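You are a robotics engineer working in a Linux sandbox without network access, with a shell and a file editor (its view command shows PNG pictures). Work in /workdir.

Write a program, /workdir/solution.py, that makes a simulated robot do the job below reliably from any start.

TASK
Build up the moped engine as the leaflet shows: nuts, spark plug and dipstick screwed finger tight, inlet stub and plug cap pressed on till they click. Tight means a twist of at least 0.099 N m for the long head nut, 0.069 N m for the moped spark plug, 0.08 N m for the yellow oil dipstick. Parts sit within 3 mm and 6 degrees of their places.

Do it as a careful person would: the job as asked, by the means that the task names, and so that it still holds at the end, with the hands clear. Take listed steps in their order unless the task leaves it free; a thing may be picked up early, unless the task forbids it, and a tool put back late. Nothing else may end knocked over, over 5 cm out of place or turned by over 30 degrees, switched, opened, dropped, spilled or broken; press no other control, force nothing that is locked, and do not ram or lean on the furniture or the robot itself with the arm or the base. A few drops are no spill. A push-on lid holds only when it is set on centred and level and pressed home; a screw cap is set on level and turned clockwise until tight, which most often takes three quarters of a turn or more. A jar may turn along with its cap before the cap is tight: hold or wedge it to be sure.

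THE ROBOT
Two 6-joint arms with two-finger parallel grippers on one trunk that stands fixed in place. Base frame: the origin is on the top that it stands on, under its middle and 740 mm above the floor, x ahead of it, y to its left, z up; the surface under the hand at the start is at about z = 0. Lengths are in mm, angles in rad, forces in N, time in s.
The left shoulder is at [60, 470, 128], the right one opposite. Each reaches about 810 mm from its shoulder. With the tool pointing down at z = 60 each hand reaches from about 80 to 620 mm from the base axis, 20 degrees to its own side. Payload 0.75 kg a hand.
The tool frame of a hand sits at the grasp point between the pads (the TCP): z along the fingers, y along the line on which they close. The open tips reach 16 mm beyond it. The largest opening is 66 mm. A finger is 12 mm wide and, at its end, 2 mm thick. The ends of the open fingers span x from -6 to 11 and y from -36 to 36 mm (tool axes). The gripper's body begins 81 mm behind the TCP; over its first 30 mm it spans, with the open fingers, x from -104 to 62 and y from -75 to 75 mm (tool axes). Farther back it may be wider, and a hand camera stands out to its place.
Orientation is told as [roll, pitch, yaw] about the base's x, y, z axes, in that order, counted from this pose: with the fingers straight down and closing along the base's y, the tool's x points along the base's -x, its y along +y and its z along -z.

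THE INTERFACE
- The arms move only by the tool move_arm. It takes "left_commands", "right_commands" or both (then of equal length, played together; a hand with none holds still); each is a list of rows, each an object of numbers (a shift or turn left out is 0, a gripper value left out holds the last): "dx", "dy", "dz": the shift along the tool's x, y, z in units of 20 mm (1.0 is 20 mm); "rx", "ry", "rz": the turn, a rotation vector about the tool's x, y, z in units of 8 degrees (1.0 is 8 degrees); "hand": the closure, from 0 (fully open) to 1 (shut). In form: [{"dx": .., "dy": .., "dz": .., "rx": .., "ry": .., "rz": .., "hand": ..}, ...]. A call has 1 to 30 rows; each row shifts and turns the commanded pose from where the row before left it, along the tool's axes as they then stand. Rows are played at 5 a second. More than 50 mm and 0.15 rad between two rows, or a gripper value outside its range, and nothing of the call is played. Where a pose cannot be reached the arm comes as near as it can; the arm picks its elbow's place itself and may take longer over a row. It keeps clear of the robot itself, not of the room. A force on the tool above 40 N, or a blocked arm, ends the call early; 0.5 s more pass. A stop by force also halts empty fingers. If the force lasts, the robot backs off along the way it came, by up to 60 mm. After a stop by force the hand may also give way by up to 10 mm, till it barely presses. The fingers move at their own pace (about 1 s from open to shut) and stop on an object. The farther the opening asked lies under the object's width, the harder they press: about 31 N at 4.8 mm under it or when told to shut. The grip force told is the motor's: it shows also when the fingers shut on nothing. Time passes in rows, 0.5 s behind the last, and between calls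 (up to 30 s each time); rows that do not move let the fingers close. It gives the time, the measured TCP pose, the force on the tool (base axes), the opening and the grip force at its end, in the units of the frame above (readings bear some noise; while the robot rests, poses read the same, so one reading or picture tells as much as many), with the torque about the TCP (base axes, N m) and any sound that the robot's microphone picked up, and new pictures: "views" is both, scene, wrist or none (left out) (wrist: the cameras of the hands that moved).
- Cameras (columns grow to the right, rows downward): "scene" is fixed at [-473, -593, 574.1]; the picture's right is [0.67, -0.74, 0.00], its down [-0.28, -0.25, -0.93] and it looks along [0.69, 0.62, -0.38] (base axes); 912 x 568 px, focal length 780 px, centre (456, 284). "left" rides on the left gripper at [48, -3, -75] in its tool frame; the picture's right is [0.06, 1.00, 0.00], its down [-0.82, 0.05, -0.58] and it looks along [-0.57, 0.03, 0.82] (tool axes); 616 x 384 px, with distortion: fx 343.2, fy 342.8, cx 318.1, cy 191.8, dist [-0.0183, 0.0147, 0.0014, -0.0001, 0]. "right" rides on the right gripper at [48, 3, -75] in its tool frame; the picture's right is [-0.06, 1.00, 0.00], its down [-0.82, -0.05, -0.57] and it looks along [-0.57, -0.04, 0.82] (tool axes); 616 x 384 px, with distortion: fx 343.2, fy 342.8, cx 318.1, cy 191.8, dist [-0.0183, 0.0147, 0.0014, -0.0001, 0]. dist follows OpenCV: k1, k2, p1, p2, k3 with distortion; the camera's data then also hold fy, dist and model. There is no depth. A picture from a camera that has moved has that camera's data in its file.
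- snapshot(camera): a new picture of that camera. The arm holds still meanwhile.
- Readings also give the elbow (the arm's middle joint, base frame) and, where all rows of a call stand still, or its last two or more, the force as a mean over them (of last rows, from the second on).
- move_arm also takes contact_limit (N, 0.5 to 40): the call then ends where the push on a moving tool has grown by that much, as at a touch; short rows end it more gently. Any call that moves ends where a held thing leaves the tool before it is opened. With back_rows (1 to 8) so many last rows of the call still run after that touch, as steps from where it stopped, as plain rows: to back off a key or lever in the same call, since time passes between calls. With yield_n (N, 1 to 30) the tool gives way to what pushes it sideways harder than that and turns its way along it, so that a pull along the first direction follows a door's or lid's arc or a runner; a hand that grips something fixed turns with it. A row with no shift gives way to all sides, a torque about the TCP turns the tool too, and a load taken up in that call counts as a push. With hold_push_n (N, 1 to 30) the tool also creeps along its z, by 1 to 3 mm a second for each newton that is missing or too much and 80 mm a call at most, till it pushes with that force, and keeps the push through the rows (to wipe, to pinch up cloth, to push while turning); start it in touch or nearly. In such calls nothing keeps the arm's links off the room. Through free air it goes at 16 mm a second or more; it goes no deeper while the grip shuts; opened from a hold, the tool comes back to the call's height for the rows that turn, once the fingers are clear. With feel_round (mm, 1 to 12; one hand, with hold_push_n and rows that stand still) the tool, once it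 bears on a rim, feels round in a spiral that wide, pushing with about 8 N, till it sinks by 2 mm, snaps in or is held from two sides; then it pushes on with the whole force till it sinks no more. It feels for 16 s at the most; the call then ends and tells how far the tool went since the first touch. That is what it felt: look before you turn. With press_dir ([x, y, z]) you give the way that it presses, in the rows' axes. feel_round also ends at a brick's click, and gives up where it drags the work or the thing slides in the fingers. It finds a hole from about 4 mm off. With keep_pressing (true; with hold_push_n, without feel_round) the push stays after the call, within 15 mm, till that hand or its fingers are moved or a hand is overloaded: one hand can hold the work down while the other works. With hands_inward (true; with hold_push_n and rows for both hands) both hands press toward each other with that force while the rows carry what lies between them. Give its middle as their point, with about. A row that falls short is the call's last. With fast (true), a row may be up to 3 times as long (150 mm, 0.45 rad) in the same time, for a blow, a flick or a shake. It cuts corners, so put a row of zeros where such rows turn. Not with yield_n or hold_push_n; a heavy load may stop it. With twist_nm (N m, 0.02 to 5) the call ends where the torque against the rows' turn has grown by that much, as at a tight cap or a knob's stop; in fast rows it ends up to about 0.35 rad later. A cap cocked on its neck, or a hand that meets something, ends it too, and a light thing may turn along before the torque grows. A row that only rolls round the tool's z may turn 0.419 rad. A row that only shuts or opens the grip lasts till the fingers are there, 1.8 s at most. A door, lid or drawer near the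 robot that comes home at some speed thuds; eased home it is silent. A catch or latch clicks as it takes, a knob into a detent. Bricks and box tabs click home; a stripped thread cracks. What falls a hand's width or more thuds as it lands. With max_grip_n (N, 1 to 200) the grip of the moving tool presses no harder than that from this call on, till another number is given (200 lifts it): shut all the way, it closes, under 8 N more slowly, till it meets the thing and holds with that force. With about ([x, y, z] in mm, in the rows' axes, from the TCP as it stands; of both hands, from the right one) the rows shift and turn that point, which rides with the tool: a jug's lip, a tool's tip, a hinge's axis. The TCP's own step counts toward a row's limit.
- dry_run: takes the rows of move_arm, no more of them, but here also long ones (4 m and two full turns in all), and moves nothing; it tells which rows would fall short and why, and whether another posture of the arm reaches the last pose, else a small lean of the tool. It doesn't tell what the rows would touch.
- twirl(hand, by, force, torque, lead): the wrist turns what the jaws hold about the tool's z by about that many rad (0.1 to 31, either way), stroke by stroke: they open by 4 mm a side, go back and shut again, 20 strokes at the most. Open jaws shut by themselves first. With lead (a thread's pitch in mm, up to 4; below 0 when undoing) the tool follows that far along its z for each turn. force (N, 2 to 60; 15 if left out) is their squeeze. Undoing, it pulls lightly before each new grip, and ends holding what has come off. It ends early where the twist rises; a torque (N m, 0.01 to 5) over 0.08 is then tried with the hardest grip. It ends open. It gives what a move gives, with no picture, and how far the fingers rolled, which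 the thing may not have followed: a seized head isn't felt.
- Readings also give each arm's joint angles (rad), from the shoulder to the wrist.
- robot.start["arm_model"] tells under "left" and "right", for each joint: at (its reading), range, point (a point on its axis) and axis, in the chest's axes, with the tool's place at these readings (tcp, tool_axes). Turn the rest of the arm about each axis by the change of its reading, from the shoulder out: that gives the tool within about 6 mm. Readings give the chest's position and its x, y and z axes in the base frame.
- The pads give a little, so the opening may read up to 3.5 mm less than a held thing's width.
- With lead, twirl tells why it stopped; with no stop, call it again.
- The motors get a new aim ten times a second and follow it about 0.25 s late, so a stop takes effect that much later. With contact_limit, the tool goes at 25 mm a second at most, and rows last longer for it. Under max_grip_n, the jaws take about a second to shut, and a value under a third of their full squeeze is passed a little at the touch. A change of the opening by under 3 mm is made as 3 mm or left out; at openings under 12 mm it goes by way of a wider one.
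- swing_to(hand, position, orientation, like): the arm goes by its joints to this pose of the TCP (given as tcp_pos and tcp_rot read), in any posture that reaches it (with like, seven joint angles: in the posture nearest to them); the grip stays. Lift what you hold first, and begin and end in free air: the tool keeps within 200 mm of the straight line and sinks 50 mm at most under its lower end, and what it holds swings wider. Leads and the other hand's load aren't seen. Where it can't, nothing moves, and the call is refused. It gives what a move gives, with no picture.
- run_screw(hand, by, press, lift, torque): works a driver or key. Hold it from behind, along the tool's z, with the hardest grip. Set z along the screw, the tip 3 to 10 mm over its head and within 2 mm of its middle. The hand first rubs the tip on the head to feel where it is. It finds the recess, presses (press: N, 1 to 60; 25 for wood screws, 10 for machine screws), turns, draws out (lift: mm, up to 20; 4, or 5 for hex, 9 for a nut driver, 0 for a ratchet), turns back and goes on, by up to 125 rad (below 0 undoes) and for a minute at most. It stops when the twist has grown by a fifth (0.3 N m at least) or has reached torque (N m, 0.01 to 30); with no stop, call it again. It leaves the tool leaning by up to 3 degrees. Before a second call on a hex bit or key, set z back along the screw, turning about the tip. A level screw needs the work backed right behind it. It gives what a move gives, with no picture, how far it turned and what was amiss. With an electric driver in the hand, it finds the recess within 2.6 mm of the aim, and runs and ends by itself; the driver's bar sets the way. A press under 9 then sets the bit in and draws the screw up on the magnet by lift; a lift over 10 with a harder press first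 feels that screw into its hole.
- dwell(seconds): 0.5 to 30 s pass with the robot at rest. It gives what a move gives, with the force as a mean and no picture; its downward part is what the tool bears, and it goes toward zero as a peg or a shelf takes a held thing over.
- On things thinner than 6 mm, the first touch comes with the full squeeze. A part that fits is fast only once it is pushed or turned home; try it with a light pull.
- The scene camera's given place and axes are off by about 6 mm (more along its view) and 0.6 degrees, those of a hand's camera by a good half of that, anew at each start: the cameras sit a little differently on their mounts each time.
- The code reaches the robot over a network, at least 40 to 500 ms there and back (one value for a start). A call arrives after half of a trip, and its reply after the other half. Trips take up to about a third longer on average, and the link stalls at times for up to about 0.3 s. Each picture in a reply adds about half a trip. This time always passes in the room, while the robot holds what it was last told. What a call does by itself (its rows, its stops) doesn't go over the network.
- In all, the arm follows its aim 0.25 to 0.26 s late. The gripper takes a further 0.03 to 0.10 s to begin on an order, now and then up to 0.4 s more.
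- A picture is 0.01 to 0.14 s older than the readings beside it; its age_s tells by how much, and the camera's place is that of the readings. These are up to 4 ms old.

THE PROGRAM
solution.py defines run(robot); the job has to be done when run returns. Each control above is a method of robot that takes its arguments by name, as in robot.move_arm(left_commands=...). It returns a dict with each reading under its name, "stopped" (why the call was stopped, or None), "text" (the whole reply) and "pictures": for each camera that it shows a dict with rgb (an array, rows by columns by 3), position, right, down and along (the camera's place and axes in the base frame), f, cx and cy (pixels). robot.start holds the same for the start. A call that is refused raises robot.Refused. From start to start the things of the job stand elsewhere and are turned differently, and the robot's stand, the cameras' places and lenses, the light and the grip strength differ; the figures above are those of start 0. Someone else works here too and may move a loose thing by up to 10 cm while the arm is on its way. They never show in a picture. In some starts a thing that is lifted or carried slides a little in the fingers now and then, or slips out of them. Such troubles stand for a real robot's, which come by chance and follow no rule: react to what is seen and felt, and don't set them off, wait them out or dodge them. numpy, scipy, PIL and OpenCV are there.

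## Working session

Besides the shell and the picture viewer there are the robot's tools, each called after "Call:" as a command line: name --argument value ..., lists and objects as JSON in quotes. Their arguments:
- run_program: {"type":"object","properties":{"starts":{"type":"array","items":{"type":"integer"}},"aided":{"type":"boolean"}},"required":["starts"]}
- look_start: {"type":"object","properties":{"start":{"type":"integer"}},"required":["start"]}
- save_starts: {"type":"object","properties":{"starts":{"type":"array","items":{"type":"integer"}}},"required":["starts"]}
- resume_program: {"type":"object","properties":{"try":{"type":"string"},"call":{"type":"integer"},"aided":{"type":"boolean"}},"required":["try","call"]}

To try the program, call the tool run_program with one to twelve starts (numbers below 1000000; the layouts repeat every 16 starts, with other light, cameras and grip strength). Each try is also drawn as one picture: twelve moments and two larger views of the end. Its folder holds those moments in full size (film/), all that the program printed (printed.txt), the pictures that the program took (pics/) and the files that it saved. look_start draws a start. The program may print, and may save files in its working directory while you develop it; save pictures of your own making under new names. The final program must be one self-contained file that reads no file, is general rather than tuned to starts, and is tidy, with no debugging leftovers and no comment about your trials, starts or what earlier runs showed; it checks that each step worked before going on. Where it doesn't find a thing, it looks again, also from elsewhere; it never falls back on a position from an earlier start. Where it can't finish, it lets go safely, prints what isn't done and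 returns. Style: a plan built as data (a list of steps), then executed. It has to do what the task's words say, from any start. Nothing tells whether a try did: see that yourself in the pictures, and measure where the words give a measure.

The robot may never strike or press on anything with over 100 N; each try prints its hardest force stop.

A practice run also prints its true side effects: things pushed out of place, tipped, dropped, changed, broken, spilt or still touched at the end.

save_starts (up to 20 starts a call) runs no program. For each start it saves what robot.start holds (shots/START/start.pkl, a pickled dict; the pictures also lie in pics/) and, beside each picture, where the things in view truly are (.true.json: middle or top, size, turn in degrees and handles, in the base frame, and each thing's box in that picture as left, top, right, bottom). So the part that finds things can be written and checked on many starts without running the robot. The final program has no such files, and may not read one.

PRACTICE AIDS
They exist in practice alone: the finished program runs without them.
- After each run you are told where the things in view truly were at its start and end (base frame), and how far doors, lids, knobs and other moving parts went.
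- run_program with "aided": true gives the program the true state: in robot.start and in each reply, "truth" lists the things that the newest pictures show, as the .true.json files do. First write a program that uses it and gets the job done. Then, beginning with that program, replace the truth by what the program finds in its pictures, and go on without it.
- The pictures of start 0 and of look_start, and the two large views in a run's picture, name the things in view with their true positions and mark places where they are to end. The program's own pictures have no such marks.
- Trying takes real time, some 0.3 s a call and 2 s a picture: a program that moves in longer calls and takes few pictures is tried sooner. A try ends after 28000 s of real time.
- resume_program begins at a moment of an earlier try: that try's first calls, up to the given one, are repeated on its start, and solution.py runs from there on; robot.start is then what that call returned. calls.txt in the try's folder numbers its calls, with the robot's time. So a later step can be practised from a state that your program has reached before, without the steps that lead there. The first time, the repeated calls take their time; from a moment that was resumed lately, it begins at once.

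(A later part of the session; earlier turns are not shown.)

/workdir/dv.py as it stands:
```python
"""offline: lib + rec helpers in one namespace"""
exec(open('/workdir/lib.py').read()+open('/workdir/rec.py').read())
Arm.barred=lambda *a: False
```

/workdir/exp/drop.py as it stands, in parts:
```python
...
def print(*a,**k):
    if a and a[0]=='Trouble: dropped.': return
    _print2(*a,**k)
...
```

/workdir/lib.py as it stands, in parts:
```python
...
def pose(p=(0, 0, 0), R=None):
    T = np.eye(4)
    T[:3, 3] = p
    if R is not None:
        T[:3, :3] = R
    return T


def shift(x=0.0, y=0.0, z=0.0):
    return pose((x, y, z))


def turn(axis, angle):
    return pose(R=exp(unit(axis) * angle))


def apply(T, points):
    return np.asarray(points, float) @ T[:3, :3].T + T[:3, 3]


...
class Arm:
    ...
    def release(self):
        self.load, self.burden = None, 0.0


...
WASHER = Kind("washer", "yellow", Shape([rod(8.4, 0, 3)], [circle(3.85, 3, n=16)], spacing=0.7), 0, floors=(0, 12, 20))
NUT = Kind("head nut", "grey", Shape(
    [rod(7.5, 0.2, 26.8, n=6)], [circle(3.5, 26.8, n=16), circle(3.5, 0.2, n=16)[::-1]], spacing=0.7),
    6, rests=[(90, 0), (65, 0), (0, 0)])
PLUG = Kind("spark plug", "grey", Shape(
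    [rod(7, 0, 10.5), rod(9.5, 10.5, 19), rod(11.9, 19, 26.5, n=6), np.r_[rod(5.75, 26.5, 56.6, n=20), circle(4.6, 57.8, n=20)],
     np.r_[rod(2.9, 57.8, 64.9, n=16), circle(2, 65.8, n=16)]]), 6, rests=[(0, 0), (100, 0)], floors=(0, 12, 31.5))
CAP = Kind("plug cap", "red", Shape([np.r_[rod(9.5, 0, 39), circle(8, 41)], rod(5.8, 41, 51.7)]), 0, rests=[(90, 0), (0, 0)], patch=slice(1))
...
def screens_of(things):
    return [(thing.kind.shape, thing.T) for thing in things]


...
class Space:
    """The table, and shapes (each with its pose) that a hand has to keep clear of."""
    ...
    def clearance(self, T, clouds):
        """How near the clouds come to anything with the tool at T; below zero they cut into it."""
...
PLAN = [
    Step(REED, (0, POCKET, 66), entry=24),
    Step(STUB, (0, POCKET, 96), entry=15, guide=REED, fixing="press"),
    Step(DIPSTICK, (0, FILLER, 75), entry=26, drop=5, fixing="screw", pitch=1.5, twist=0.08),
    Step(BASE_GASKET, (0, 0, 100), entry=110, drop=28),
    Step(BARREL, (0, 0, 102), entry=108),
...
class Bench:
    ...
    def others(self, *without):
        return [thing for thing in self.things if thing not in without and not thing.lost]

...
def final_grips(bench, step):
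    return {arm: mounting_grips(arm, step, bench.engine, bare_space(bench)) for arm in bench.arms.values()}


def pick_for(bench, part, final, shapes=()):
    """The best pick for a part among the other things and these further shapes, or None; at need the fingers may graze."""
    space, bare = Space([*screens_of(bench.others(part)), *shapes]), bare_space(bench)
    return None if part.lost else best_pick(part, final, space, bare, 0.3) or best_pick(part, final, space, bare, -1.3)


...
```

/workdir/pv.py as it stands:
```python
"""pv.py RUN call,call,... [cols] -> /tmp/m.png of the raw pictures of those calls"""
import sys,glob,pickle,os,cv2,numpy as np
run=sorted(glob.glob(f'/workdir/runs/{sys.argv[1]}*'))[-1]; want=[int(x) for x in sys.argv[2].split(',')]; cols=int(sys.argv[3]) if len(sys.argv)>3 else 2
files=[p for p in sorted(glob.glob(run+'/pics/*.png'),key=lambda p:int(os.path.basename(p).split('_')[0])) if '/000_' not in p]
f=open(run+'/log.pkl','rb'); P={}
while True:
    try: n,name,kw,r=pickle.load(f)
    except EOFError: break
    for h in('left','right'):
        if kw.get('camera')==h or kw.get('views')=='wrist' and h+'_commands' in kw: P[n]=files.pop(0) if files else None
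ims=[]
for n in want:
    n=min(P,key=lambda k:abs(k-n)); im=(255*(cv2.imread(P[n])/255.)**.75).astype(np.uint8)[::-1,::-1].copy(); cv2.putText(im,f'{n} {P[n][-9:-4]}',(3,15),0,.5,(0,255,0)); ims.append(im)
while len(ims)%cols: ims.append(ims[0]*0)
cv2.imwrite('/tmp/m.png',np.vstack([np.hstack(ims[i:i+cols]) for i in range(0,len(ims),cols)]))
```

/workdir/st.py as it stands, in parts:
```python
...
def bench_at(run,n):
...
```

```bash
cd /workdir && python3 pv.py 044_start49 571,573,575,577 2 && cat src/50_parts.py src/60_room.py src/70_choice.py
```

```text
# -------------------------------------------------- the engine and its parts
# A part's frame has its origin at the middle of its underside and z up, as the part is mounted.
# The engine's frame lies on the table under the cylinder; its y points away from the gearbox.

STUDS = [(28.0, -28.0), (-28.0, 28.0), (-28.0, -28.0), (28.0, 28.0)]
STUD_TOP, POCKET, FILLER = 210.0, -83.0, -144.0


def sideways(points, axis, at):
    """Points of an upright solid, laid along axis x (0) or y (1) and moved to at."""
    return points[:, [[2, 0, 1], [1, 2, 0]][axis]] + at


def stud_holes(r, z):
    return [circle(r, z, x, y, 16) for x, y in STUDS]


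class Kind:
    """A kind of thing.

    turns tells in how many turns about its z it looks the same (0: in any), and nearly in how many it almost
    does. rests are the ways that it may lie, as degrees of tilt and of spin, floors the heights that it may lie
    at, and swing how far it may be turned. patch picks the solids that have its colour.
    """

    def __init__(self, name, colour, shape, turns=1, nearly=1, rests=((0, 0),), floors=(0, 12), swing=180, patch=slice(None)):
        self.name, self.colour, self.shape, self.turns, self.nearly = name, colour, shape, turns, nearly
        self.rests, self.floors, self.swing, self.patches = rests, floors, swing * DEG, shape.solids[patch]
        self.height = shape.corners[:, 2].max()
        self.small, self.flat = bool(shape.radius < 40), bool(self.height < 4)


def leaflet(x, left, right, depth):
    return np.array([(x + back, y, z) for back, z in ((0, 0), (0, 3), (151, 265), (154, 265), (depth, 0)) for y in (left, right)])


ENGINE = Kind("engine", "red", Shape(
    [block(75, 122.5, 0, 5, y=-51), *(rod(3.2, 100, STUD_TOP, x, y, 16) for x, y in STUDS), rod(23.5, 100, 143.6),
     block(47, 47, 64, 100, corner=12), block(40, 62.3, 62, 90, y=-105.6, corner=12), rod(13.7, 90, 101, y=FILLER)],
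    [oblong(15.2, 10.4, 90, y=POCKET), circle(8.5, 101, y=FILLER)],
    [block(44, 108, 5, 62, y=-61), sideways(rod(42, -63, 0), 0, (0, 0, 52)), sideways(rod(29, -53, 0), 0, (0, -112, 42)),
     sideways(rod(7, -69, 0), 0, (0, -112, 42))], spacing=2), floors=(0,), patch=slice(1), swing=20)
BOARD = Kind("parts board", "wood", Shape(
    [block(105, 109.6, 0, 12), block(23.8, 104.8, 12, 42, x=76), block(3.2, 75, 12, 20, x=-80, y=30)],
    [oblong(14.2, 10.3, 42, x=76, y=75), oblong(8.3, 8.3, 42, x=76, y=-70)], spacing=3), floors=(0,), patch=slice(1), swing=20)
LEAFLET = Kind("leaflet", "grey", Shape(
    [leaflet(0, 210.4, -210.4, 3)], bulk=[leaflet(4, 209, -209, 200), block(14, 209, 0, 1, x=15)], spacing=4),
    floors=(0,), patch=slice(2, 3), swing=25)
NEXT_JOB = Kind("job next door", "grey", Shape([], bulk=[
    leaflet(135, -660, -1100, 200), block(100, 90, 0, 12, 10, -598), block(92, 74, 12, 60, 6, -598),
    block(15, 15, 60, 74, 80, -536), block(80, 120, 0, 150, 10, -848)]))
RACK = Kind("gasket rack", "wood", Shape(
    [block(100, 44.7, 0, 12), block(95, 3.5, 12, 24, y=13), block(95, 3.5, 12, 24, y=-13)], spacing=3), 2, floors=(0,), patch=slice(1))
STAND = Kind("robot's stand", "grey", Shape([], bulk=[
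    rod(53, 0, 62), rod(35, 62, 100), np.r_[circle(31, 100, x=-7), circle(31, 550, x=-157)],
    *(rod(r, low, high, *at[:2], n=16) for at in SHOULDER.values() for r, low, high in ((110, 0, 25), (65, 25, 170)))]))
REED = Kind("reed block", "yellow", Shape(
    [np.r_[oblong(13.5, 2, 0), oblong(13.5, 9.5, 16.5), oblong(13.5, 9.5, 28)], block(20.4, 17.5, 28, 30.5), rod(12.9, 30.5, 44.7)],
    [circle(10.3, 44.7)]), 2, 4, rests=[(0, 0), (64, 0), (108, 0), (76, 90), (118, 90), (180, 0)], patch=slice(1, 3))
STUB = Kind("inlet stub", "grey", Shape(
    [rod(17.6, 0, 31.7), rod(18, 3.3, 10), rod(18, 21.7, 28.5)], [circle(13.7, 31.7), circle(13.7, 0)[::-1]]),
    0, rests=[(0, 0), (20, 0), (90, 0)])
DIPSTICK = Kind("dipstick", "yellow", Shape(
    [rod(2.8, 0.2, 20, n=16), rod(7.1, 20, 28), rod(13.7, 28, 32), block(11.7, 5.7, 32, 47.5, corner=2.5)]),
    2, rests=[(97, 90), (117, 0), (69, 0), (69, 90), (180, 0)])
GASKET = Shape([rod(30.5, 0.3, 2, n=48), *(rod(8.6, 0.3, 2, x, y, 20) for x, y in STUDS)],
               [circle(24, 2, n=48), *stud_holes(4.1, 2)])
BASE_GASKET = Kind("green base gasket", "green", GASKET, 4, floors=(0, 24))
HEAD_GASKET = Kind("copper head gasket", "copper", GASKET, 4, floors=(0, 24))
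FINS, PORT = block(46, 46, 0, 70, corner=12), sideways(circle(11, 66), 1, (0, 0, 28))
PIPE = [sideways(piece, 1, (0, 0, 28)) for piece in (rod(13, 46, 60), rod(16, 60, 66))]
EXHAUST = Shape(PIPE, [PORT], [FINS])
BARREL = Kind("barrel", "grey", Shape(
    [FINS, *PIPE], [circle(33.2, 70), circle(23.6, 70), *stud_holes(4.1, 70), PORT], spacing=1.5), 1, 4, floors=(0,))
HEAD = Kind("cylinder head", "grey", Shape(
    [block(46, 46, 0, 11.6, corner=12), *(rod(8.7, 11.6, 22, x, y, 20) for x, y in STUDS), rod(12.4, 11.6, 15),
     *(fin for s in (1, -1) for fin in (block(37.5, 1.1, 11.6, 33, y=44 * s), block(44.5, 1.1, 11.6, 35.5, y=14.3 * s),
                                        block(13.6, 1.1, 11.6, 35.5, x=30.9 * s)))],
    [circle(7.4, 15), *stud_holes(4.2, 22)], spacing=1.5), 2, 4, floors=(0,))
WASHER = Kind("washer", "yellow", Shape([rod(8.4, 0, 3)], [circle(3.85, 3, n=16)], spacing=0.7), 0, floors=(0, 12, 20))
NUT = Kind("head nut", "grey", Shape(
    [rod(7.5, 0.2, 26.8, n=6)], [circle(3.5, 26.8, n=16), circle(3.5, 0.2, n=16)[::-1]], spacing=0.7),
    6, rests=[(90, 0), (65, 0), (0, 0)])
PLUG = Kind("spark plug", "grey", Shape(
    [rod(7, 0, 10.5), rod(9.5, 10.5, 19), rod(11.9, 19, 26.5, n=6), np.r_[rod(5.75, 26.5, 56.6, n=20), circle(4.6, 57.8, n=20)],
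     np.r_[rod(2.9, 57.8, 64.9, n=16), circle(2, 65.8, n=16)]]), 6, rests=[(0, 0), (100, 0)], floors=(0, 12, 31.5))
CAP = Kind("plug cap", "red", Shape([np.r_[rod(9.5, 0, 39), circle(8, 41)], rod(5.8, 41, 51.7)]), 0, rests=[(90, 0), (0, 0)], patch=slice(1))


# ---------------------------------------------------------- room to move in

# The fingers' rail with its housing, the camera, a bracket across from it, and the wrist.
HAND_SHAPE = [np.r_[block(17, 75, -101, -75), block(34, 32, -135, -92, x=-4)], block(20, 12, -95, -73, x=41.5),
              np.r_[oblong(9, 23, -92, x=-93), oblong(36, 23, -104, x=-68), oblong(26, 23, -141, x=-58)], block(32, 32, -200, -135)]
AMPLE = 25.0


@lru_cache(maxsize=48)
def hand_clouds(opening):
    """Points all over the pieces of the hand, blades first, and the extra room that each piece is given."""
    solids = fingers(opening)
    return [(skin(solid, 2.5), 0) for solid in solids[::2]] + [(skin(solid, 5), 1.5) for solid in solids[1::2] + HAND_SHAPE]


@lru_cache(maxsize=48)
def hand_shape(opening):
    return Shape([], bulk=fingers(opening) + HAND_SHAPE)


LINK = Shape([], bulk=[rod(40, -30, 330, n=8)])


def arm_shapes(arm):
    """The arm's links and hand as they stand, each with its pose."""
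    _, _, (_, shoulder, elbow, _, wrist, _) = chain(arm.hand, arm.q)
    links = [(LINK, frame(a, b - a, np.cross(Z, wrist - shoulder))) for a, b in ((shoulder, elbow), (elbow, wrist))]
    return links + [(hand_shape(round(arm.width)), arm.tool)]


class Space:
    """The table, and shapes (each with its pose) that a hand has to keep clear of."""

    def __init__(self, shapes, table=True):
        solids = [apply(T, solid) for shape, T in shapes for solid in shape.solids]
        self.faces = [faces @ inv(T) for shape, T in shapes for faces in shape.faces]
        self.low, self.high = np.array([s.min(0) for s in solids]), np.array([s.max(0) for s in solids])
        self.floor = 0 if table else -np.inf

    def clearance(self, T, clouds):
        """How near the clouds come to anything with the tool at T; below zero they cut into it."""
        room = AMPLE
        for cloud, extra in clouds:
            points = T[:3, :3] @ cloud.T + T[:3, 3:]
            low, high = points.min(1), points.max(1)
            room = min(room, low[2] - self.floor - extra)
            apart = np.maximum(self.low - high, low - self.high).max(1)
            for k in np.flatnonzero(apart < max(room + extra, 0)):
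                outside = (self.faces[k][:, :3] @ points + self.faces[k][:, 3:]).max(0)
                room = min(room, max(outside.min(), apart[k]) - extra)
        return room

    def leeway(self, arm, T, clouds):
        """The clearance of the clouds and of the arm's forearm."""
        q = inverse(arm.hand, inv(arm.base) @ T)
        if q is None:
            return -np.inf
        _, _, elbow, _, wrist, _ = apply(inv(T) @ arm.base, chain(arm.hand, q)[2])
        return self.clearance(T, clouds + [(np.linspace(elbow, wrist, 31), 26)])

    def free_round(self, x, y):
        """How far the table is free round this spot."""
        apart = np.maximum(np.maximum(self.low[:, :2] - (x, y), (x, y) - self.high[:, :2]), 0)
        return norm(apart[self.low[:, 2] < 100], axis=1).min()


def carried(arm, opening=None):
    """The clouds of the arm's hand and of what it holds."""
    if arm.load:
        return hand_clouds(round(arm.width)) + [(apply(arm.held, arm.load.kind.shape.cloud), 0)]
    return hand_clouds(round(arm.opening if opening is None else opening))


def route(arm, goal, space, clouds):
    """Stops that take the tool to the goal, clear of everything."""
    start = arm.tool
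    ends = [(T, space.leeway(arm, T, clouds)) for T in (start, goal)]
    slack = 0.05 + np.maximum(np.maximum(JOINT_LOW - arm.q, arm.q - JOINT_HIGH).max(), 0)

    def clear(A, B, margin):
        if arm.length(A, B) == np.inf:
            return False
        count = int(arm.length(A, B) / 12) + 2
        for T in arm.between(A, B, np.arange(1, count + 1) / count):
            needed = min(margin, *(room - 1.5 + 0.12 * norm(T[:3, 3] - end[:3, 3]) for end, room in ends))
            if arm.joints(T, slack) is None or space.leeway(arm, T, clouds) < needed:
                return False
        return True

    def raised(T, z):
        """T lifted toward that height, and drawn in and leant outward where the arm needs it."""
        outward = unit((T[:3, 3] - SHOULDER[arm.hand]) * (1, 1, 0))
        for give in (0, 0.1, 0.2, 0.35, 0.5):
            U = nudge(T, np.r_[Z * max(z - T[2, 3], 0) - outward * give * 60, np.cross(outward, Z) * give])
            if arm.joints(U) is not None:
                return U
        return T

    def ways():
        backed = [[T @ shift(z=-50)] if arm.joints(T @ shift(z=-50)) is not None else [] for T in (start, goal)]
        apart = pose(unit((start - arm.other.tool)[:3, 3] * (1, 1, 0)) * 70) @ start
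        plain = [[], backed[0], backed[1], backed[0] + backed[1], [apart]]
        for z in (max(start[2, 3], goal[2, 3]), 130, 200, 270, 330):
            up, down = raised(start, z), raised(goal, z)
            plain += [[up], [down], [up, down], backed[0] + [down], [up] + backed[1], [up, arm.home, down]]
        yield from sorted(plain, key=lambda way: sum(arm.length(A, B) + 50 for A, B in zip([start] + way, way + [goal])))
        random = np.random.default_rng(0)
        for _ in range(100):
            out, via, into = (nudge(T, random.normal((0, 0, size, 0, 0, 0), (size,) * 3 + (size / 320,) * 3))
                              for T, size in ((start, 45), (arm.between(start, goal, [random.random()])[0], 85), (goal, 45)))
            up, down = raised(start, via[2, 3]), raised(goal, via[2, 3])
            for way in ([via], [out], [into], [up, via], [out, into], [up, via, down], [out, arm.home, into]):
                if all(arm.joints(T) is not None for T in way):
                    yield way

    for margin in (14, 8):
        options = ([T for before, T in zip([start] + way, way) if min(norm(gap(before, T)), norm(gap(T, goal))) > 1e-6] + [goal]
                   for way in ways())
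        for stops in islice((stops for stops in options if all(clear(A, B, margin) for A, B in zip([start] + stops, stops))), 25):
            if "short" not in arm.rehearse(stops, margin - 8):
                return stops
    raise Trouble(f"the {arm.hand} hand finds no clear way")


# ------------------------------------------------------ choosing how to move

HOVER = 8.0
STANDOFF = 32.0


def best_seat(arm, step, engine, held, opening, space, needed=0.0):
    """The turn of the step's seat at which this hold suits the arm best, with a score, or None."""
    options = []
    for k in range(step.turns):
        seat = engine.T @ step.seat @ turn(Z, 2 * np.pi * k / step.turns)
        low, high = (seat @ shift(z=height) @ inv(held) for height in (step.drop, step.entry + HOVER + 4))
        score = comfort(arm, low) + comfort(arm, high)
        if score > -np.inf:
            room = space.clearance(shift(z=2) @ low, hand_clouds(round(opening)))
            if room > needed:
                options.append((score + min(room, 8) / 3, seat))
    return max(options, key=lambda option: option[0], default=None)


def mounting_grips(arm, step, engine, space):
    """The grips with which the arm can mount the step's part."""
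    def fits(grip):
        return best_seat(arm, step, engine, inv(grip.T), min(grip.width + 8, WIDEST), space, 1) is not None

    grips = [grip for grip in top_grips(step.kind) if grip.upright or not HOLDS[step.kind].stands]
    return grips * fits(grips[0]) if step.turns > 4 else list(filter(fits, grips))


def meeting(giver, taker, kind, held, width, grips, space, tries=400):
    """Where in the air the taker can take over the part: its pose, the end taken and one of the grips; or None."""
    giving = inv(held)
    hand = Space([(hand_shape(round(width)), giving), (hand_shape(round(width + 10)), giving @ shift(z=-10))], table=False)
    grips = [(min(hand.clearance(end @ grip.T @ shift(z=-back), hand_clouds(round(grip.width + 12))) for back in (0, 25)), end, grip)
             for end in ends_of(kind, np.eye(4)) for grip in grips
             if grip.upright and grip.T[:3, 2] @ end[:3, :3].T @ giving[:3, 2] < 0.5]
    grips = sorted((option for option in grips if option[0] > 1), key=lambda option: -option[0])[:8]
    random, options = np.random.default_rng(0), []
    for k in range(tries * bool(grips)):
        room, end, grip = grips[k % len(grips)]
        taking = end @ grip.T
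        between = frame(taking[:3, 3], giving[:3, 2] - taking[:3, 2], giving[:3, 2] + taking[:3, 2] + giving[:3, 0] / 50)
        place = frame(random.uniform((150, -120, 170), (300, 120, 360)), Y * SIDE[taker.hand], -Z)
        T = nudge(place, random.normal(0, (0, 0, 0, 0.3, 0.45, 0.5))) @ inv(between)
        score = comfort(giver, T @ giving) + comfort(taker, T @ taking)
        if score > -np.inf:
            options.append((score + comfort(taker, T @ taking @ shift(z=-45)) + min(room, 4) / 4 - T[2, 3] / 500, T, end, grip))
    for score, T, end, grip in sorted(options, key=lambda option: -option[0])[:20]:
        tools = (T @ giving, T @ giving @ shift(z=-50), T @ end @ grip.T, T @ end @ grip.T @ shift(z=-45))
        if score > -5 and all(space.clearance(tool, hand_clouds(30)) > 20 for tool in tools):
            return T, end, grip
    return None


def parking(arm, picked, space):
    """A pose on the table, in reach of both arms, at which the arm can leave its load much as it was picked."""
    shape, axis = arm.load.kind.shape, picked[:3, 2]
    tilt = angle_between(axis, Z)
    squared = turn(np.cross(Z, axis), np.round(tilt / (np.pi / 2)) * np.pi / 2 - tilt) if abs(axis[2]) < 0.9999 else np.eye(4)
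    spots = [(min(space.free_round(x, y), 70) / 12 + sum(comfort(a, tool_at((x, y, 40))) for a in arm.team.values())
              - norm((x - 160, y + 30 * SIDE[arm.hand])) / 100, x, y) for x in range(80, 330, 12) for y in range(-120, 121, 12)]
    corners = np.r_[shape.corners, apply(inv(arm.held) @ shift(z=1.5), np.concatenate(fingers(arm.width + 10)))]
    for lying, (_, x, y) in product((squared @ picked, picked, DOWN @ arm.held), sorted(spots, reverse=True)[:30]):
        lowest = apply(lying, corners)[:, 2].min()
        lying, options = pose(-apply(lying, shape.middle) * (1, 1, 0) - Z * lowest) @ lying, []
        for yaw in np.radians(range(0, 360, 30)):
            T = shift(x, y) @ turn(Z, yaw) @ lying
            tool = T @ inv(arm.held)
            score = comfort(arm, tool) + comfort(arm, shift(z=STANDOFF) @ tool)
            if score > -np.inf and space.leeway(arm, shift(z=8) @ tool, hand_clouds(round(arm.width + 12))) > 4:
                options.append((score, T))
        if options:
            return max(options, key=lambda option: option[0])[1]
    raise Trouble("there is no room to put a part down")


def best_pick(part, final, space, bare, needed):
    """The score, arm, grip, opening and pose of the part with which it gets to its seat most surely.

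    final gives each arm's mounting grips; space holds all but the part, and bare only what is mounted;
    needed is the least room beside the fingers.
    Best is a grip that can mount the part; next come a part that is left upright or handed over to be taken
    again, and last one that is laid aside as it is.
    """
    kind, holds, options, best = part.kind, HOLDS[part.kind], [], (-np.inf,)
    own = Space([(kind.shape, np.eye(4))], table=False)
    for T in ends_of(kind, part.T):
        for grip in [*top_grips(kind), *other_grips(kind, T)]:
            tool = T @ grip.T
            for arm in final if tool[2, 2] < -0.6 else ():
                ease = comfort(arm, tool) - 4 * (1 + tool[2, 2]) - 6 * tool[2, 1] ** 2
                ease -= sum(1 + 2 * (norm(gap(tool, missed)[3:]) < 10 * DEG) for who, missed in part.misses if who is arm)
                if grip.waist is holds.top:
                    ease -= (not grip.upright) * (1 + 2 * kind.flat) + (0 if grip in final[arm] else 3 if holds.stands else 20)
                else:
                    ease -= 4 if final[arm.other] and grip.waist in holds.low else 10
                if ease > -np.inf:
                    options.append((ease, arm, T, grip))
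    for ease, arm, T, deepest in sorted(options, key=lambda option: -option[0]):
        if ease < best[0]:
            break
        top = deepest.waist is holds.top or kind.flat
        grip = next((grip for grip in deepest.shallower()
                     if space.clearance(T @ shift(z=4.5 * top) @ grip.T, hand_clouds(round(grip.width + 4))) > needed
                     and (top or own.clearance(grip.T, hand_clouds(round(grip.width + 2))) > -0.3)), None)
        if grip:
            room, opening = widest_room(space, T @ grip.T @ shift(z=-4 - 4 * top), grip.width)
            before = T @ grip.T @ shift(z=-STANDOFF)
            score = ease + comfort(arm, before) - max(4 - room, 0) ** 2 / 3 - max(5.5 - grip.depth, 0) / 2 * (not top)
            if kind.flat and space.clearance(T @ grip.T, hand_clouds(round(grip.width))) < 2:
                score -= 2
            if not top and min(own.clearance(grip.T @ shift(x), hand_clouds(round(grip.width + 2))) for x in (-2, 2)) < -0.3:
                score -= 1.5
            if score > best[0] and space.clearance(before, hand_clouds(opening)) > 1 and space.leeway(arm, T @ grip.T, []) > 2:
                if final[arm.other] and grip.waist in holds.low and \
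                        not meeting(arm, arm.other, kind, inv(grip.T), grip.width, final[arm.other], bare, 100):
                    score -= 6
                if score > best[0] and not arm.barred(shift(z=-2) @ T @ grip.T) and not arm.barred(before):
                    best = score, arm, grip, opening, T
    return best if len(best) > 1 else None
```

View /tmp/m.png

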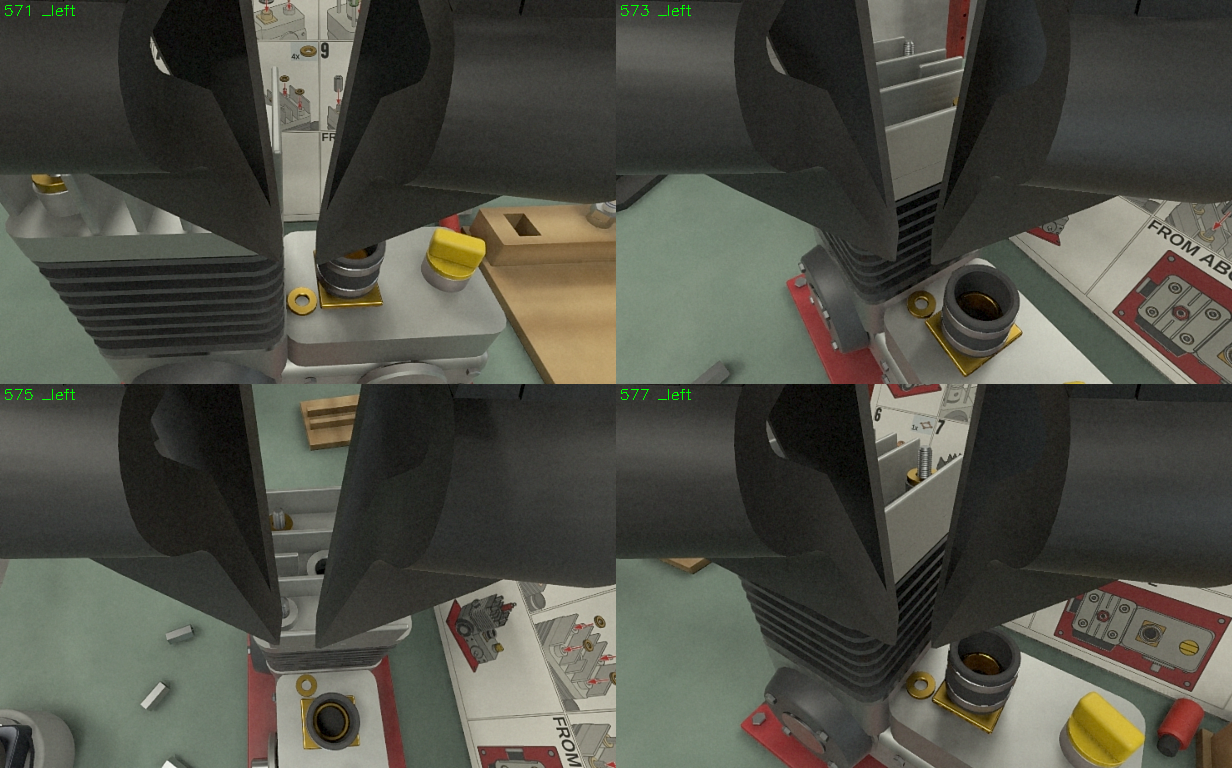

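```bash
cd /workdir && cat st.py && cat src/75_bench.py && cat runs/044_start49/ck/list.txt | tail -5 && cat exp/drop.py
```

```text
"""state(run, ck, n): bench from checkpoint with the arms' readings at call n"""
from dv import *
import dv,glob,json
from PIL import Image
def cks(run): return sorted(int(os.path.basename(p)[:-4]) for p in glob.glob(f'runs/{run}/ck/*.pkl'))
def bench_at(run,n):
    k=max(c for c in cks(run) if c<=n); b=undump(f'runs/{run}/ck/{k}.pkl')
    f=open(f'runs/{run}/log.pkl','rb')
    while True:
        try: m,name,kw,r=pickle.load(f)
        except EOFError: break
        if m>n: break
        if m>k and name!='snapshot':
            for a in b.arms.values(): a.read(r)
    return b
def search(run,n):
    p=max(p for p in glob.glob(f'runs/{run}/dbg/*_search.pkl') if int(os.path.basename(p)[:4])<=n)
    things,i,views,radius,ledges,true=undump(p); b=bench_at(run,n); b.things=things; b.engine=things[1]
    return b,things[i],views,radius,ledges,true


# --------------------------------------------------------------- the bench

# Where each hand looks from at first: x, y, z, and yaw and pitch in degrees.
SURVEY = {
    "left": [(250, 480, 260, 0, 20), (330, 350, 280, -40, -15), (380, 300, 270, -70, 15), (250, 300, 270, 0, 20),
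             (140, 320, 250, -50, 15), (130, 200, 260, 0, 25), (140, 130, 250, -65, 20), (250, 130, 280, 0, 20),
             (350, 150, 275, -35, 8), (250, 100, 290, 20, -20), (300, 200, 280, 50, -5), (350, 250, 275, -80, 0)],
    "right": [(250, -330, 250, 0, 20), (420, -300, 230, 0, 20), (330, -250, 260, 50, -15), (380, -180, 255, 60, 10),
              (350, -140, 260, 25, 10), (250, -120, 270, 0, 20), (140, -130, 250, 65, 20), (130, -170, 260, 0, 25),
              (140, -320, 250, 50, 15), (250, -100, 290, 10, -20), (300, -200, 260, 90, 0), (330, -200, 260, -50, -5)]}
LOOSE = [BARREL, HEAD, BASE_GASKET, HEAD_GASKET, CAP, DIPSTICK, REED, STUB, PLUG, WASHER, NUT]
LEDGES = (5, 22, 42, 70, 92, 102, 144, 172, 186, 210)


def outlook(arm, point, yaw, pitch, distance, sight=(-0.3, 0, 1)):
    """The pose of the tool from which its camera has the point at that distance along the line of sight."""
    return tool_at(point, yaw, pitch) @ pose(-arm.mount[:3, 3] - unit(sight) * distance)


def outlooks(arm, thing, pitches=(-15, 10), first=0):
    """Poses of the tool from which its camera looks at a thing from near by."""
    return [outlook(arm, thing.middle, yaw * DEG, pitch * DEG, distance + 0.8 * thing.kind.shape.radius)
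            for yaw, pitch, distance in product(range(first, 360, 30), pitches, (140, 200, 280))]


def area_round(point, radius):
    """The spans of x and y that lie within that radius of a point, and in or near the work area."""
    return np.array([np.clip(np.clip(at, low, high) + np.array([-radius, radius]), low - 70, high + 70)
                     for at, (low, high) in zip(point, WORK_AREA)])


class Bench:
    """The two arms, and what is known of the things before them."""

    def __init__(self, robot):
        self.arms = {}
        for hand in SIDE:
            self.arms[hand] = Arm(robot, hand, self.arms)
        self.things, self.engine, self.random = [], None, np.random.default_rng(0)

    def add(self, kind, T):
        self.things.append(Thing(kind, T))
        return self.things[-1]

    def others(self, *without):
        return [thing for thing in self.things if thing not in without and not thing.lost]

    def screens(self, arm, *without):
        """What can hide a thing from the arm's camera."""
        return screens_of(self.others(*without)) + arm_shapes(arm.other)

    def space(self, arm, *without):
        """What the arm has to keep clear of."""
        return Space(self.screens(arm, arm.load, *without))

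    def travel(self, arm, goal, look=False):
        arm.go(*route(arm, goal, self.space(arm), carried(arm)), look=look)

    def retire(self, arm):
        if norm(gap(arm.tool, arm.home)[:3]) > 30:
            self.travel(arm, arm.home)

    def survey(self, rise=0.0):
        """Looks over the whole bench, calibrates the arms by that, and finds the things."""
        views, self.things = [], [Thing(STAND, np.eye(4))]
        for arm in self.arms.values():
            arm.anchor(arm.home)
        for hand, arm in self.arms.items():
            for x, y, z, yaw, pitch in SURVEY[hand]:
                arm.go(tool_at((x, y, z + rise), yaw * DEG, pitch * DEG), look=True)
                views.append(arm.view)
            arm.go(arm.home)
        calibrate(self.arms, views)
        for arm in self.arms.values():
            balance_colours(arm, views)
        engines = [sighting.T for sighting in find(ENGINE, views, self.things) if sighting.merit > 0.6 * CREDIBLE]
        if not engines:
            raise Trouble("the engine is not to be found")
        self.engine = self.add(ENGINE, engines[0])
        self.engine.mounted = True
        self.add(NEXT_JOB, self.engine.T)
        behind = self.engine.middle[:2, None] + [(60, 260), (-250, 250)]
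        leaflets = find(LEAFLET, views, self.things, behind, places=1)
        if not leaflets:
            raise Trouble("the leaflet is not to be found")
        self.add(LEAFLET, leaflets[0].T)
        for kind in [BOARD, RACK] + LOOSE:
            count = max(1, sum(step.kind is kind for step in PLAN))
            found = [s.T for s in find(kind, views, self.others(), places=2 * count + 3) if s.merit > 0.8 * CREDIBLE]
            for k in range(count):
                self.add(kind, found[k] if k < len(found) else self.engine.T).lost = k >= len(found)
        level = levelling([thing for thing in self.others() if thing.kind in (ENGINE, BOARD, RACK, BARREL, HEAD)])
        for arm in self.arms.values():
            arm.base = level @ arm.base
        for thing in self.things[1:]:
            thing.T = level @ thing.T

    def look_from(self, arm, poses, shape, T, without, count=2, probes=None):
        """Takes pictures of a shape at T from those of the tool's poses that show it best and from different sides."""
        probes = apply(T, shape.points[::len(shape.points) // 40 + 1] if probes is None else probes)
        target, screens, space = probes.mean(0), self.screens(arm, arm.load, without), self.space(arm)
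        options, views = [], []
        for tool in poses:
            ease = comfort(arm, tool)
            if ease > -2:
                view = arm.preview(tool)
                shown = view.shows(probes, screens).mean()
                if shown > 0.15 and space.leeway(arm, tool, carried(arm)) > 8:
                    options.append((np.log(shown ** 1.5 / norm(view.eye - target)) + ease / 4, view.eye - target, tool))
        while options and len(views) < count:
            def worth(option):
                apart = min([angle_between(option[1], view.eye - target) for view in views] + [0.6])
                return option[0] + np.log(apart + 0.05) - arm.length(arm.tool, option[2]) / 2500

            tool = options.pop(np.argmax([worth(option) for option in options]))[2]
            try:
                stops = route(arm, tool, space, carried(arm))
            except Trouble:
                continue
            arm.go(*stops, look=True)
            views.append(arm.view)
        return views

    def inspect(self, arm, thing, count=2):
        """Pictures of a thing from near by; the other hand takes them where this one cannot."""
        for arm in (arm, arm.other):
            self.retire(arm.other)
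            poses = outlooks(arm, thing, first=self.random.integers(30) * thing.lost)
            views = self.look_from(arm, poses, thing.kind.shape, thing.T, thing, count)
            if views:
                return views
        return []

    def orient(self, arm, barrel):
        """Looks round the barrel until it is plain on which side its exhaust is."""
        sides, views = [barrel.T @ turn(Z, quarters * np.pi / 2) for quarters in (0, 1, -1, 2)], []
        for side in sides:
            barrel.T = side
            views += self.look_from(arm, outlooks(arm, barrel, (-35, -20)), EXHAUST, side, None, 1)
            fits = [fit(EXHAUST, T, views, (1, 1, 1, 0.01, 0.01, 0.02), 3.0, self.screens(arm, barrel))[1:] for T in sides]
            (quality, pixels), barrel.T = max(zip(fits, sides), key=lambda option: (option[0][0] - 0.3) * option[0][1])
            if quality > 0.4 and pixels > 150:
                return

    def sightings(self, part, views, radius, ledges=(), evidence=-np.inf):
        """Poses at which the views show a loose part lying within that radius of where it was, the likeliest first."""
        if not views:
            return []
        kind, others = part.kind, self.others(part)
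        screens = screens_of(others)
        found = find(kind, views, others, area_round(part.middle, radius), 3 if radius < 100 else 7, ledges)
        found.append(weightiest(kind, [slide(kind.shape, part.T, views, 4, screens)[1]], views, screens))
        found = [s for s in found if s.credible and s.evidence > evidence and Space(screens).clearance(s.T, [(kind.shape.cloud, 0)]) < 7]
        poses = [at_rest(kind, s.T) for s in sorted(found, key=lambda s: -s.weight)]
        return [T @ turn(Z, np.pi / 2 * round(yaw_of(inv(T) @ part.T) * 2 / np.pi) * (kind is BARREL)) for T in poses]

    def confirm(self, part, views):
        """Finds from views from near by whether a loose part lies about where it is thought to, and notes where."""
        fallen = ([apply(part.T, part.kind.shape.corners)[:, 2].min()], 110) if part.lost else ()
        poses = self.sightings(part, views, part.kind.shape.radius + 25, *fallen)
        part.T, part.lost = (poses[0], False) if poses else (part.T, True)
        return not part.lost

    def nearest_arm(self, point):
        return min(self.arms.values(), key=lambda arm: norm(point - SHOULDER[arm.hand]))

    def comb(self, part, radius, views, count=4):
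        """Further pictures of those places within that radius of a lost part that the views show least."""
        screens, chosen = screens_of(self.others(part)), []
        space, spots = Space(screens), self.random.uniform(*area_round(part.middle, 0.8 * radius).T, (400, 2))
        places = np.array([(x, y, z + 4) for (x, y), z in product(spots, (0, 12, 42, 100, 210))
                           if 0 < space.clearance(shift(x, y, z + 4), [(np.zeros((1, 3)), 0)]) < 15 - 9 * (z == 12)])

        def shown(view):
            return view.shows(places, screens) * np.minimum(330 / norm(places - view.eye, axis=1), 1) ** 2

        options, seen = [], sum(map(shown, views), np.zeros(len(places)))
        for arm, place in product(self.arms.values(), places[:350]):
            yaw, pitch, distance = self.random.uniform((-np.pi, -0.5, 220), (np.pi, 0.35, 400))
            tool = outlook(arm, place, yaw, pitch, distance)
            over_bench = tool[2, 3] > 110 and all(low < at < high for at, (low, high) in zip(tool[:2, 3], WORK_AREA))
            if over_bench and comfort(arm, tool) > -2 and space.leeway(arm, tool, carried(arm)) > 20:
                options.append((arm, tool, shown(arm.preview(tool))))
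        for _ in range(min(count, len(options))):
            arm, tool, showing = options.pop(np.argmax([showing @ 0.35 ** seen for _, _, showing in options]))
            chosen.append((arm, tool))
            seen += showing
        for arm, tool in sorted(chosen, key=lambda choice: choice[0].hand):
            self.retire(arm.other)
            try:
                self.travel(arm, tool, look=True)
            except Trouble:
                continue
            yield arm.view

    def locate(self, arm, part):
        """Makes sure of where a loose part lies; if it is gone, looks ever farther round."""
        if not part.lost and self.confirm(part, self.inspect(arm, part)):
            return
        last, views, tried = part.T, [], []
        for radius in (130, 200, 300, 450, 700, 1200):
            views += list(self.comb(part, radius, views))
            for T in self.sightings(part, views, radius, LEDGES)[:4]:
                part.T = T
                if sum(norm(part.middle - place) < 12 for place in tried) < 2:
                    tried.append(part.middle)
                    close = self.inspect(self.nearest_arm(part.middle), part, 3)
                    if self.confirm(part, close):
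                        return
                    views += close
            part.T = last
        raise Trouble(f"the {part.kind.name} is not to be found")
438 brought washer
460 mounted washer
492 brought washer
511 mounted washer
545 brought washer

DROPS={REED:1,STUB:1,DIPSTICK:1,BASE_GASKET:1,BARREL:0,HEAD_GASKET:1,HEAD:int(os.getcwd()[-1])%2,WASHER:1,NUT:1,PLUG:1,CAP:1}
STATE={'left':0,'fuse':None}
_rng=np.random.default_rng(int(os.getcwd().split('start')[-1])+int(os.path.basename(os.getcwd())[:3]))
_hold,_rows=Arm.hold,Arm.rows
def hold(s,part,grip,held):
    _hold(s,part,grip,held); STATE['fuse']=None
    if STATE['left']>0 and not part.guided and _rng.random()<(0.9 if grip.waist is HOLDS[part.kind].top and s.hand=='left' else 0.6): STATE['fuse']=int(_rng.integers(4,26))
def rows(s,steps,look=False,**o):
    if s.load and STATE['fuse'] is not None and 'max_grip_n' not in o and s.load.seat is None:
        k=STATE['fuse']
        if k<len(steps):
            steps=steps[:k+3]; c=s.commands(steps); s.opening=min(max(s.width,s.grip.width)+8,66)
            for row in c[s.hand+'_commands'][k:]: row['hand']=1-s.opening/66
            part=s.load; s.call('move_arm',**c,views='none'); s.anchor(forward(s.hand,s.aim_for(s.q))); s.release(); part.lost=True
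            STATE['fuse']=None; STATE['left']-=1; REC.since=REC.n
            note('DROP',part.kind.name,part.middle.round()); _print(f'<{REC.n}',end=' '); checkpoint(BENCH[0],'dropped '+part.kind.name)
            raise Trouble('dropped')
        STATE['fuse']-=len(steps)
    return _rows(s,steps,look,**o)
Arm.hold,Arm.rows=hold,rows
FIXINGS['screw']=lambda *a: True
_sits2=sits
def sits(b,step,part): return step.fixing=='screw' and part.guided and not part.lost or _sits2(b,step,part)
_print2=print
def print(*a,**k):
    if a and a[0]=='Trouble: dropped.': return
    _print2(*a,**k)
BENCH=[]
def run(robot):
    global ATTEMPTS
    b,resumed=begin(robot,Bench); BENCH.append(b)
    try:
        if not resumed: b.survey(); checkpoint(b,'survey')
        done=sum(t.mounted for t in b.things)-1
        for step in PLAN[done:]:
            STATE['left']=DROPS[step.kind]; ATTEMPTS=4+STATE['left']; REC.since=REC.n
            if step.guide is not ENGINE and not any(t.kind is step.guide and t.mounted and not t.lost for t in b.things):
                next(t for t in b.things if t.kind is step.kind).mounted=True; continue
            _choose=choose_part(b,step)
            try: carry_out(b,step)
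            except Trouble as e:
                _print(f'\nFAILED {step.kind.name} {REC.n}'); STATE['left']=0; STATE['fuse']=None
                for arm in b.arms.values(): succeeds(stand_down,b,arm)
                if step.kind in (BARREL,HEAD): break
                _choose.mounted=True
        print('END')
    except Trouble as e: print('GAVE UP',e)
    except Exception: traceback.print_exc(file=sys.stdout); return
    for arm in b.arms.values(): succeeds(stand_down,b,arm)
```

```bash
cd /workdir && for r in runs/04[124]_*; do grep -n -B1 "slipped out" $r/log.txt | grep -v "^--" | grep Trouble: | sed "s|^|$r |" | cut -c1-120; done; echo; for r in runs/04[124]_*; do grep -h "left the tool" $r/log.txt | cut -c1-110 | sed "s|^|$r |"; done
```

```text
runs/041_start41 856:  # Trouble: the head nut slipped out of the fingers.
runs/042_start38 1541:  # Trouble: the plug cap slipped out of the fingers.
runs/042_start40 749:  # Trouble: the head nut slipped out of the fingers.
runs/042_start40 784:  # Trouble: the head nut slipped out of the fingers.
runs/042_start40 1190:  # Trouble: the head nut slipped out of the fingers.
runs/042_start47 428:  # Trouble: the copper head gasket slipped out of the fingers.
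runs/042_start47 465:  # Trouble: the copper head gasket slipped out of the fingers.
runs/044_start48 1034:  # Trouble: the head nut slipped out of the fingers.
runs/044_start49 360:  # Trouble: the barrel slipped out of the fingers.
runs/044_start49 655:  # Trouble: the washer slipped out of the fingers.
runs/044_start51 919:  # Trouble: the head nut slipped out of the fingers.
runs/044_start63 1217:  # Trouble: the head nut slipped out of the fingers.
runs/044_start63 1590:  # Trouble: the spark plug slipped out of the fingers.

runs/041_start41 766 1565.5 move_arm right 30 {'views': 'none'} [273.3, -33.0, 65.3] [0.4, -0.4, 0.7] [-0.03, 0.0, -0.01] 0.0 2
runs/042_start38 1463 3087.8 move_arm right 7 {'views': 'wrist'} [264.6, -307.2, 61.7] [0.8, 0.8, -1.7] [0.02, 0.0, 0.05] 0.0 2
runs/042_start40 670 1547.9 move_arm left 16 {'views': 'wrist'} [269.5, -2.8, 256.5] [-1.8, 4.6, -2.2] [0.0, -0.02, -0.03] 0.0 
runs/042_start40 714 1678.8 move_arm left 7 {'views': 'wrist'} [327.9, 95.8, 250.0] [-0.9, 2.1, -0.6] [0.01, 0.0, -0.06] 0.0 26
runs/042_start40 1091 2559.1 move_arm right 30 {'views': 'none'} [243.0, -176.7, 107.7] [0.4, -0.1, -1.9] [0.03, 0.03, -0.02] 0
runs/042_start47 381 790.6 move_arm left 10 {'views': 'wrist'} [219.8, 154.5, 240.4] [0.4, -0.1, 0.8] [0.01, 0.03, 0.02] 0.0 24
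runs/042_start47 428 927.7 move_arm left 10 {'views': 'wrist'} [313.0, 156.7, 244.6] [-0.5, 1.0, 0.6] [0.04, -0.01, -0.01] 16.0
runs/044_start48 933 1858.2 move_arm right 7 {'views': 'wrist'} [102.6, -102.3, 50.4] [0.2, -0.3, -1.6] [0.03, 0.01, -0.01] 0.0
runs/044_start49 296 683.4 move_arm left 7 {'views': 'wrist'} [174.7, 248.4, 103.2] [0.4, 0.5, -1.7] [-0.03, -0.03, -0.03] 0.0 
runs/044_start49 551 1204.7 move_arm left 26 {'views': 'wrist'} [258.0, 44.3, 269.4] [1.4, -0.8, 1.3] [0.03, 0.0, 0.0] 0.0 21.6
runs/044_start51 842 1691.6 move_arm right 7 {'views': 'wrist'} [326.9, -348.7, 61.7] [-0.3, 0.1, -1.5] [0.02, -0.01, 0.03] 0.0
runs/044_start63 330 707.2 move_arm right 8 {'views': 'none', 'twist_nm': 0.064} [293.4, 12.6, 127.6] [0.2, -1.5, -1.0] [0.08, 
runs/044_start63   # Trouble: the right arm was stopped in row 3 (right hand): the held thing left the tool; the commanded pose
runs/044_start63 1107 2229.4 move_arm right 30 {'views': 'none'} [172.8, -29.6, 117.1] [-0.1, -1.5, 0.1] [0.04, 0.02, 0.0] 0.0 
runs/044_start63 1478 2965.1 move_arm left 7 {'views': 'wrist'} [158.2, 40.9, 83.6] [-0.1, 0.1, -1.2] [0.0, -0.04, 0.03] 0.0 23
```

```bash
cd /workdir && cat > an81.py <<'EOF'
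"""coverage of picks for parts lying on the engine"""
from st import *
import sys,time
run=sys.argv[1]; n=int(sys.argv[2]); name=sys.argv[3]; where=sys.argv[4]
b=bench_at(run,n)
for a in b.arms.values(): a.release(); a.barred=lambda T: False
kind={'washer':WASHER,'nut':NUT,'plug':PLUG,'cap':CAP}[name]
step=next(s for s in PLAN if s.kind is kind)
part=next(t for t in b.things if t.kind is kind and not t.mounted); part.lost=False
final=final_grips(b,step); E=b.engine.T
space=Space(screens_of(b.others(part)),table=False)
z0,xs,ys={'gear':(90,range(-36,37,8),range(-52,-168,-8)),'head':(185.6,range(-42,43,7),range(42,-43,-7)),'plate':(5,range(-88,89,11),range(80,-190,-16))}[where]
rng=np.random.default_rng(0)
t=time.time()
for y in ys:
    row=''
    for x in xs:
        res='.'
        for _ in range(1 if kind is WASHER else 6):
            A=np.eye(4) if kind is WASHER else turn(Z,rng.uniform(0,6.28))@turn(X,np.pi/2)
            A=pose(-apply(A,kind.shape.middle)*(1,1,0)-Z*apply(A,kind.shape.corners)[:,2].min())@A
            T=E@shift(x,y,z0+0.3)@A
            if space.clearance(T,[(kind.shape.cloud,0)])>-0.5:
                part.T=T; res='o' if pick_for(b,part,final) else 'X'; break
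        row+=res+' '
    print(f'{y:5d}',row,flush=True)
print(time.time()-t)
EOF
export OMP_NUM_THREADS=1; (python3 an81.py 044_start49 511 washer gear; python3 an81.py 044_start49 511 washer head;  python3 an81.py 044_start49 511 washer plate) > /tmp/a.txt 2>&1 & (python3 an81.py 044_start49 511 nut gear; python3 an81.py 044_start49 511 nut head; python3 an81.py 044_start49 511 nut plate) > /tmp/b.txt 2>&1; wait; cat /tmp/a.txt /tmp/b.txt | cut -c1-100
```

```text
  -52 . . . . . . . . . . 
  -60 o o . . . . . . o o 
  -68 o . . . . . . . o o 
  -76 o . . . . . . . X o 
  -84 o . . . . . . . o o 
  -92 o . . . . . . . o o 
 -100 o . . . . . . . o o 
 -108 o o . . . . . . o o 
 -116 o o o o o o o o o o 
 -124 o o o o . . o o o o 
 -132 o o o . . . . o o o 
 -140 o o . . . . . . o o 
 -148 o o . . . . . . o o 
 -156 o o o . . . . o o o 
 -164 o o o o . . o o o o 
6.953104257583618
   42 . . . . . . . . . . . . . 
   35 . . . . . . . . . . . . . 
   28 . . . . . o o o . . . . . 
   21 . . . . . . . . . . . . . 
   14 . . . . . . . . . . . . . 
    7 . . . . . . . . . . . . . 
    0 . . . . . . . . . . . . . 
   -7 . . . . . . . . . . . . . 
  -14 . . . . . . . . . . . . . 
  -21 . . . . . . . . . . . . . 
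  -28 . . . . . o o o . . . . . 
  -35 . . . . . o o o . . . . . 
  -42 . . . . . . . . . . . . . 
2.179832696914673
   80 o o o o o o o o o o o o o o o o o 
   64 o o o o o o o o o o o o o o o o o 
   48 o o o o . . . . . . . . . o o o o 
   32 o o o X . . . . . . . . . X o o o 
   16 o o X X . . . . . . . . . X X o o 
    0 o o X X . . . . . . . . . X X o o 
  -16 o o X X . . . . . . . . . X X X o 
  -32 o o o X . . . . . . . . . X X X o 
  -48 o o o X . . . . . . . . . X X X o 
  -64 o o o o . . . . . . . . . X o o o 
  -80 o o o o . . . . . . . . . X o o o 
  -96 o o o X . . . . . . . . . X o o o 
 -112 o o o X . . . . . . . . . X o o o 
 -128 o o o X . . . . . . . . . o o o o 
 -144 o o o o . . . . . . . . . o o o o 
 -160 o o o o . . . . . . . . . o o o o 
 -176 o o o o . . . . . . . . . o o o o 
29.661662817001343
  -52 . . . . . . . . . . 
  -60 o o . . . . o . o o 
  -68 o o . . . . . . o o 
  -76 o o . . . . . . o o 
  -84 o o . . . . . . X o 
  -92 o o . . . . . . o o 
 -100 o o . . . . . . o o 
 -108 o o o . . o . o o o 
 -116 o o o o X o o o o o 
 -124 o o o . . . o o o o 
 -132 o o o . . . . o o o 
 -140 o o . . . . . . o o 
 -148 o o . . . . . . o o 
 -156 o o o . . . . o o o 
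 -164 o o o o . . o o o o 
43.281320333480835
   42 . . . . . . . . . . . . . 
   35 . . . . . . o . . . . . . 
   28 . . . . . . o . . . . . . 
   21 . . . . . . . . . . . . . 
   14 . . . . . . . . . . . . . 
    7 . . . . . . . . . . . . . 
    0 . . . . . . . . . . . . . 
   -7 . . . . . . . . . . . . . 
  -14 . . . . . . . . . . . . . 
  -21 . . . . . . . . . . . . . 
  -28 . . . . . . o . . . . . . 
  -35 . . . . . . . . . . . . . 
  -42 . . . . . . . . . . . . . 
6.497969150543213
   80 o o o o o o o o o o o o o o o o o 
   64 o o o o o o o o o o o o o o o o o 
   48 o o o o . . . . . . . . . o o o o 
   32 o o o . . . . . . . . . . X o o o 
   16 o o . . . . . . . . . . . X o o o 
    0 o o . . . . . . . . . . . . X X X 
  -16 o o . . . . . . . . . . . X o o o 
  -32 o o o . . . . . . . . . . X X o o 
  -48 o o o X . . . . . . . . . X X o o 
  -64 o o o o . . . . . . . . . . X o o 
  -80 o o o X . . . . . . . . . X o o o 
  -96 o o o . . . . . . . . . . X o o o 
 -112 o o o . . . . . . . . . . o o o o 
 -128 o o o . . . . . . . . . . o o o o 
 -144 o o o o . . . . . . . . . o o o o 
 -160 o o o . . . . . . . . . . o o o o 
 -176 o o o o . . . . . . . . o o o o o 
133.83550596237183
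```

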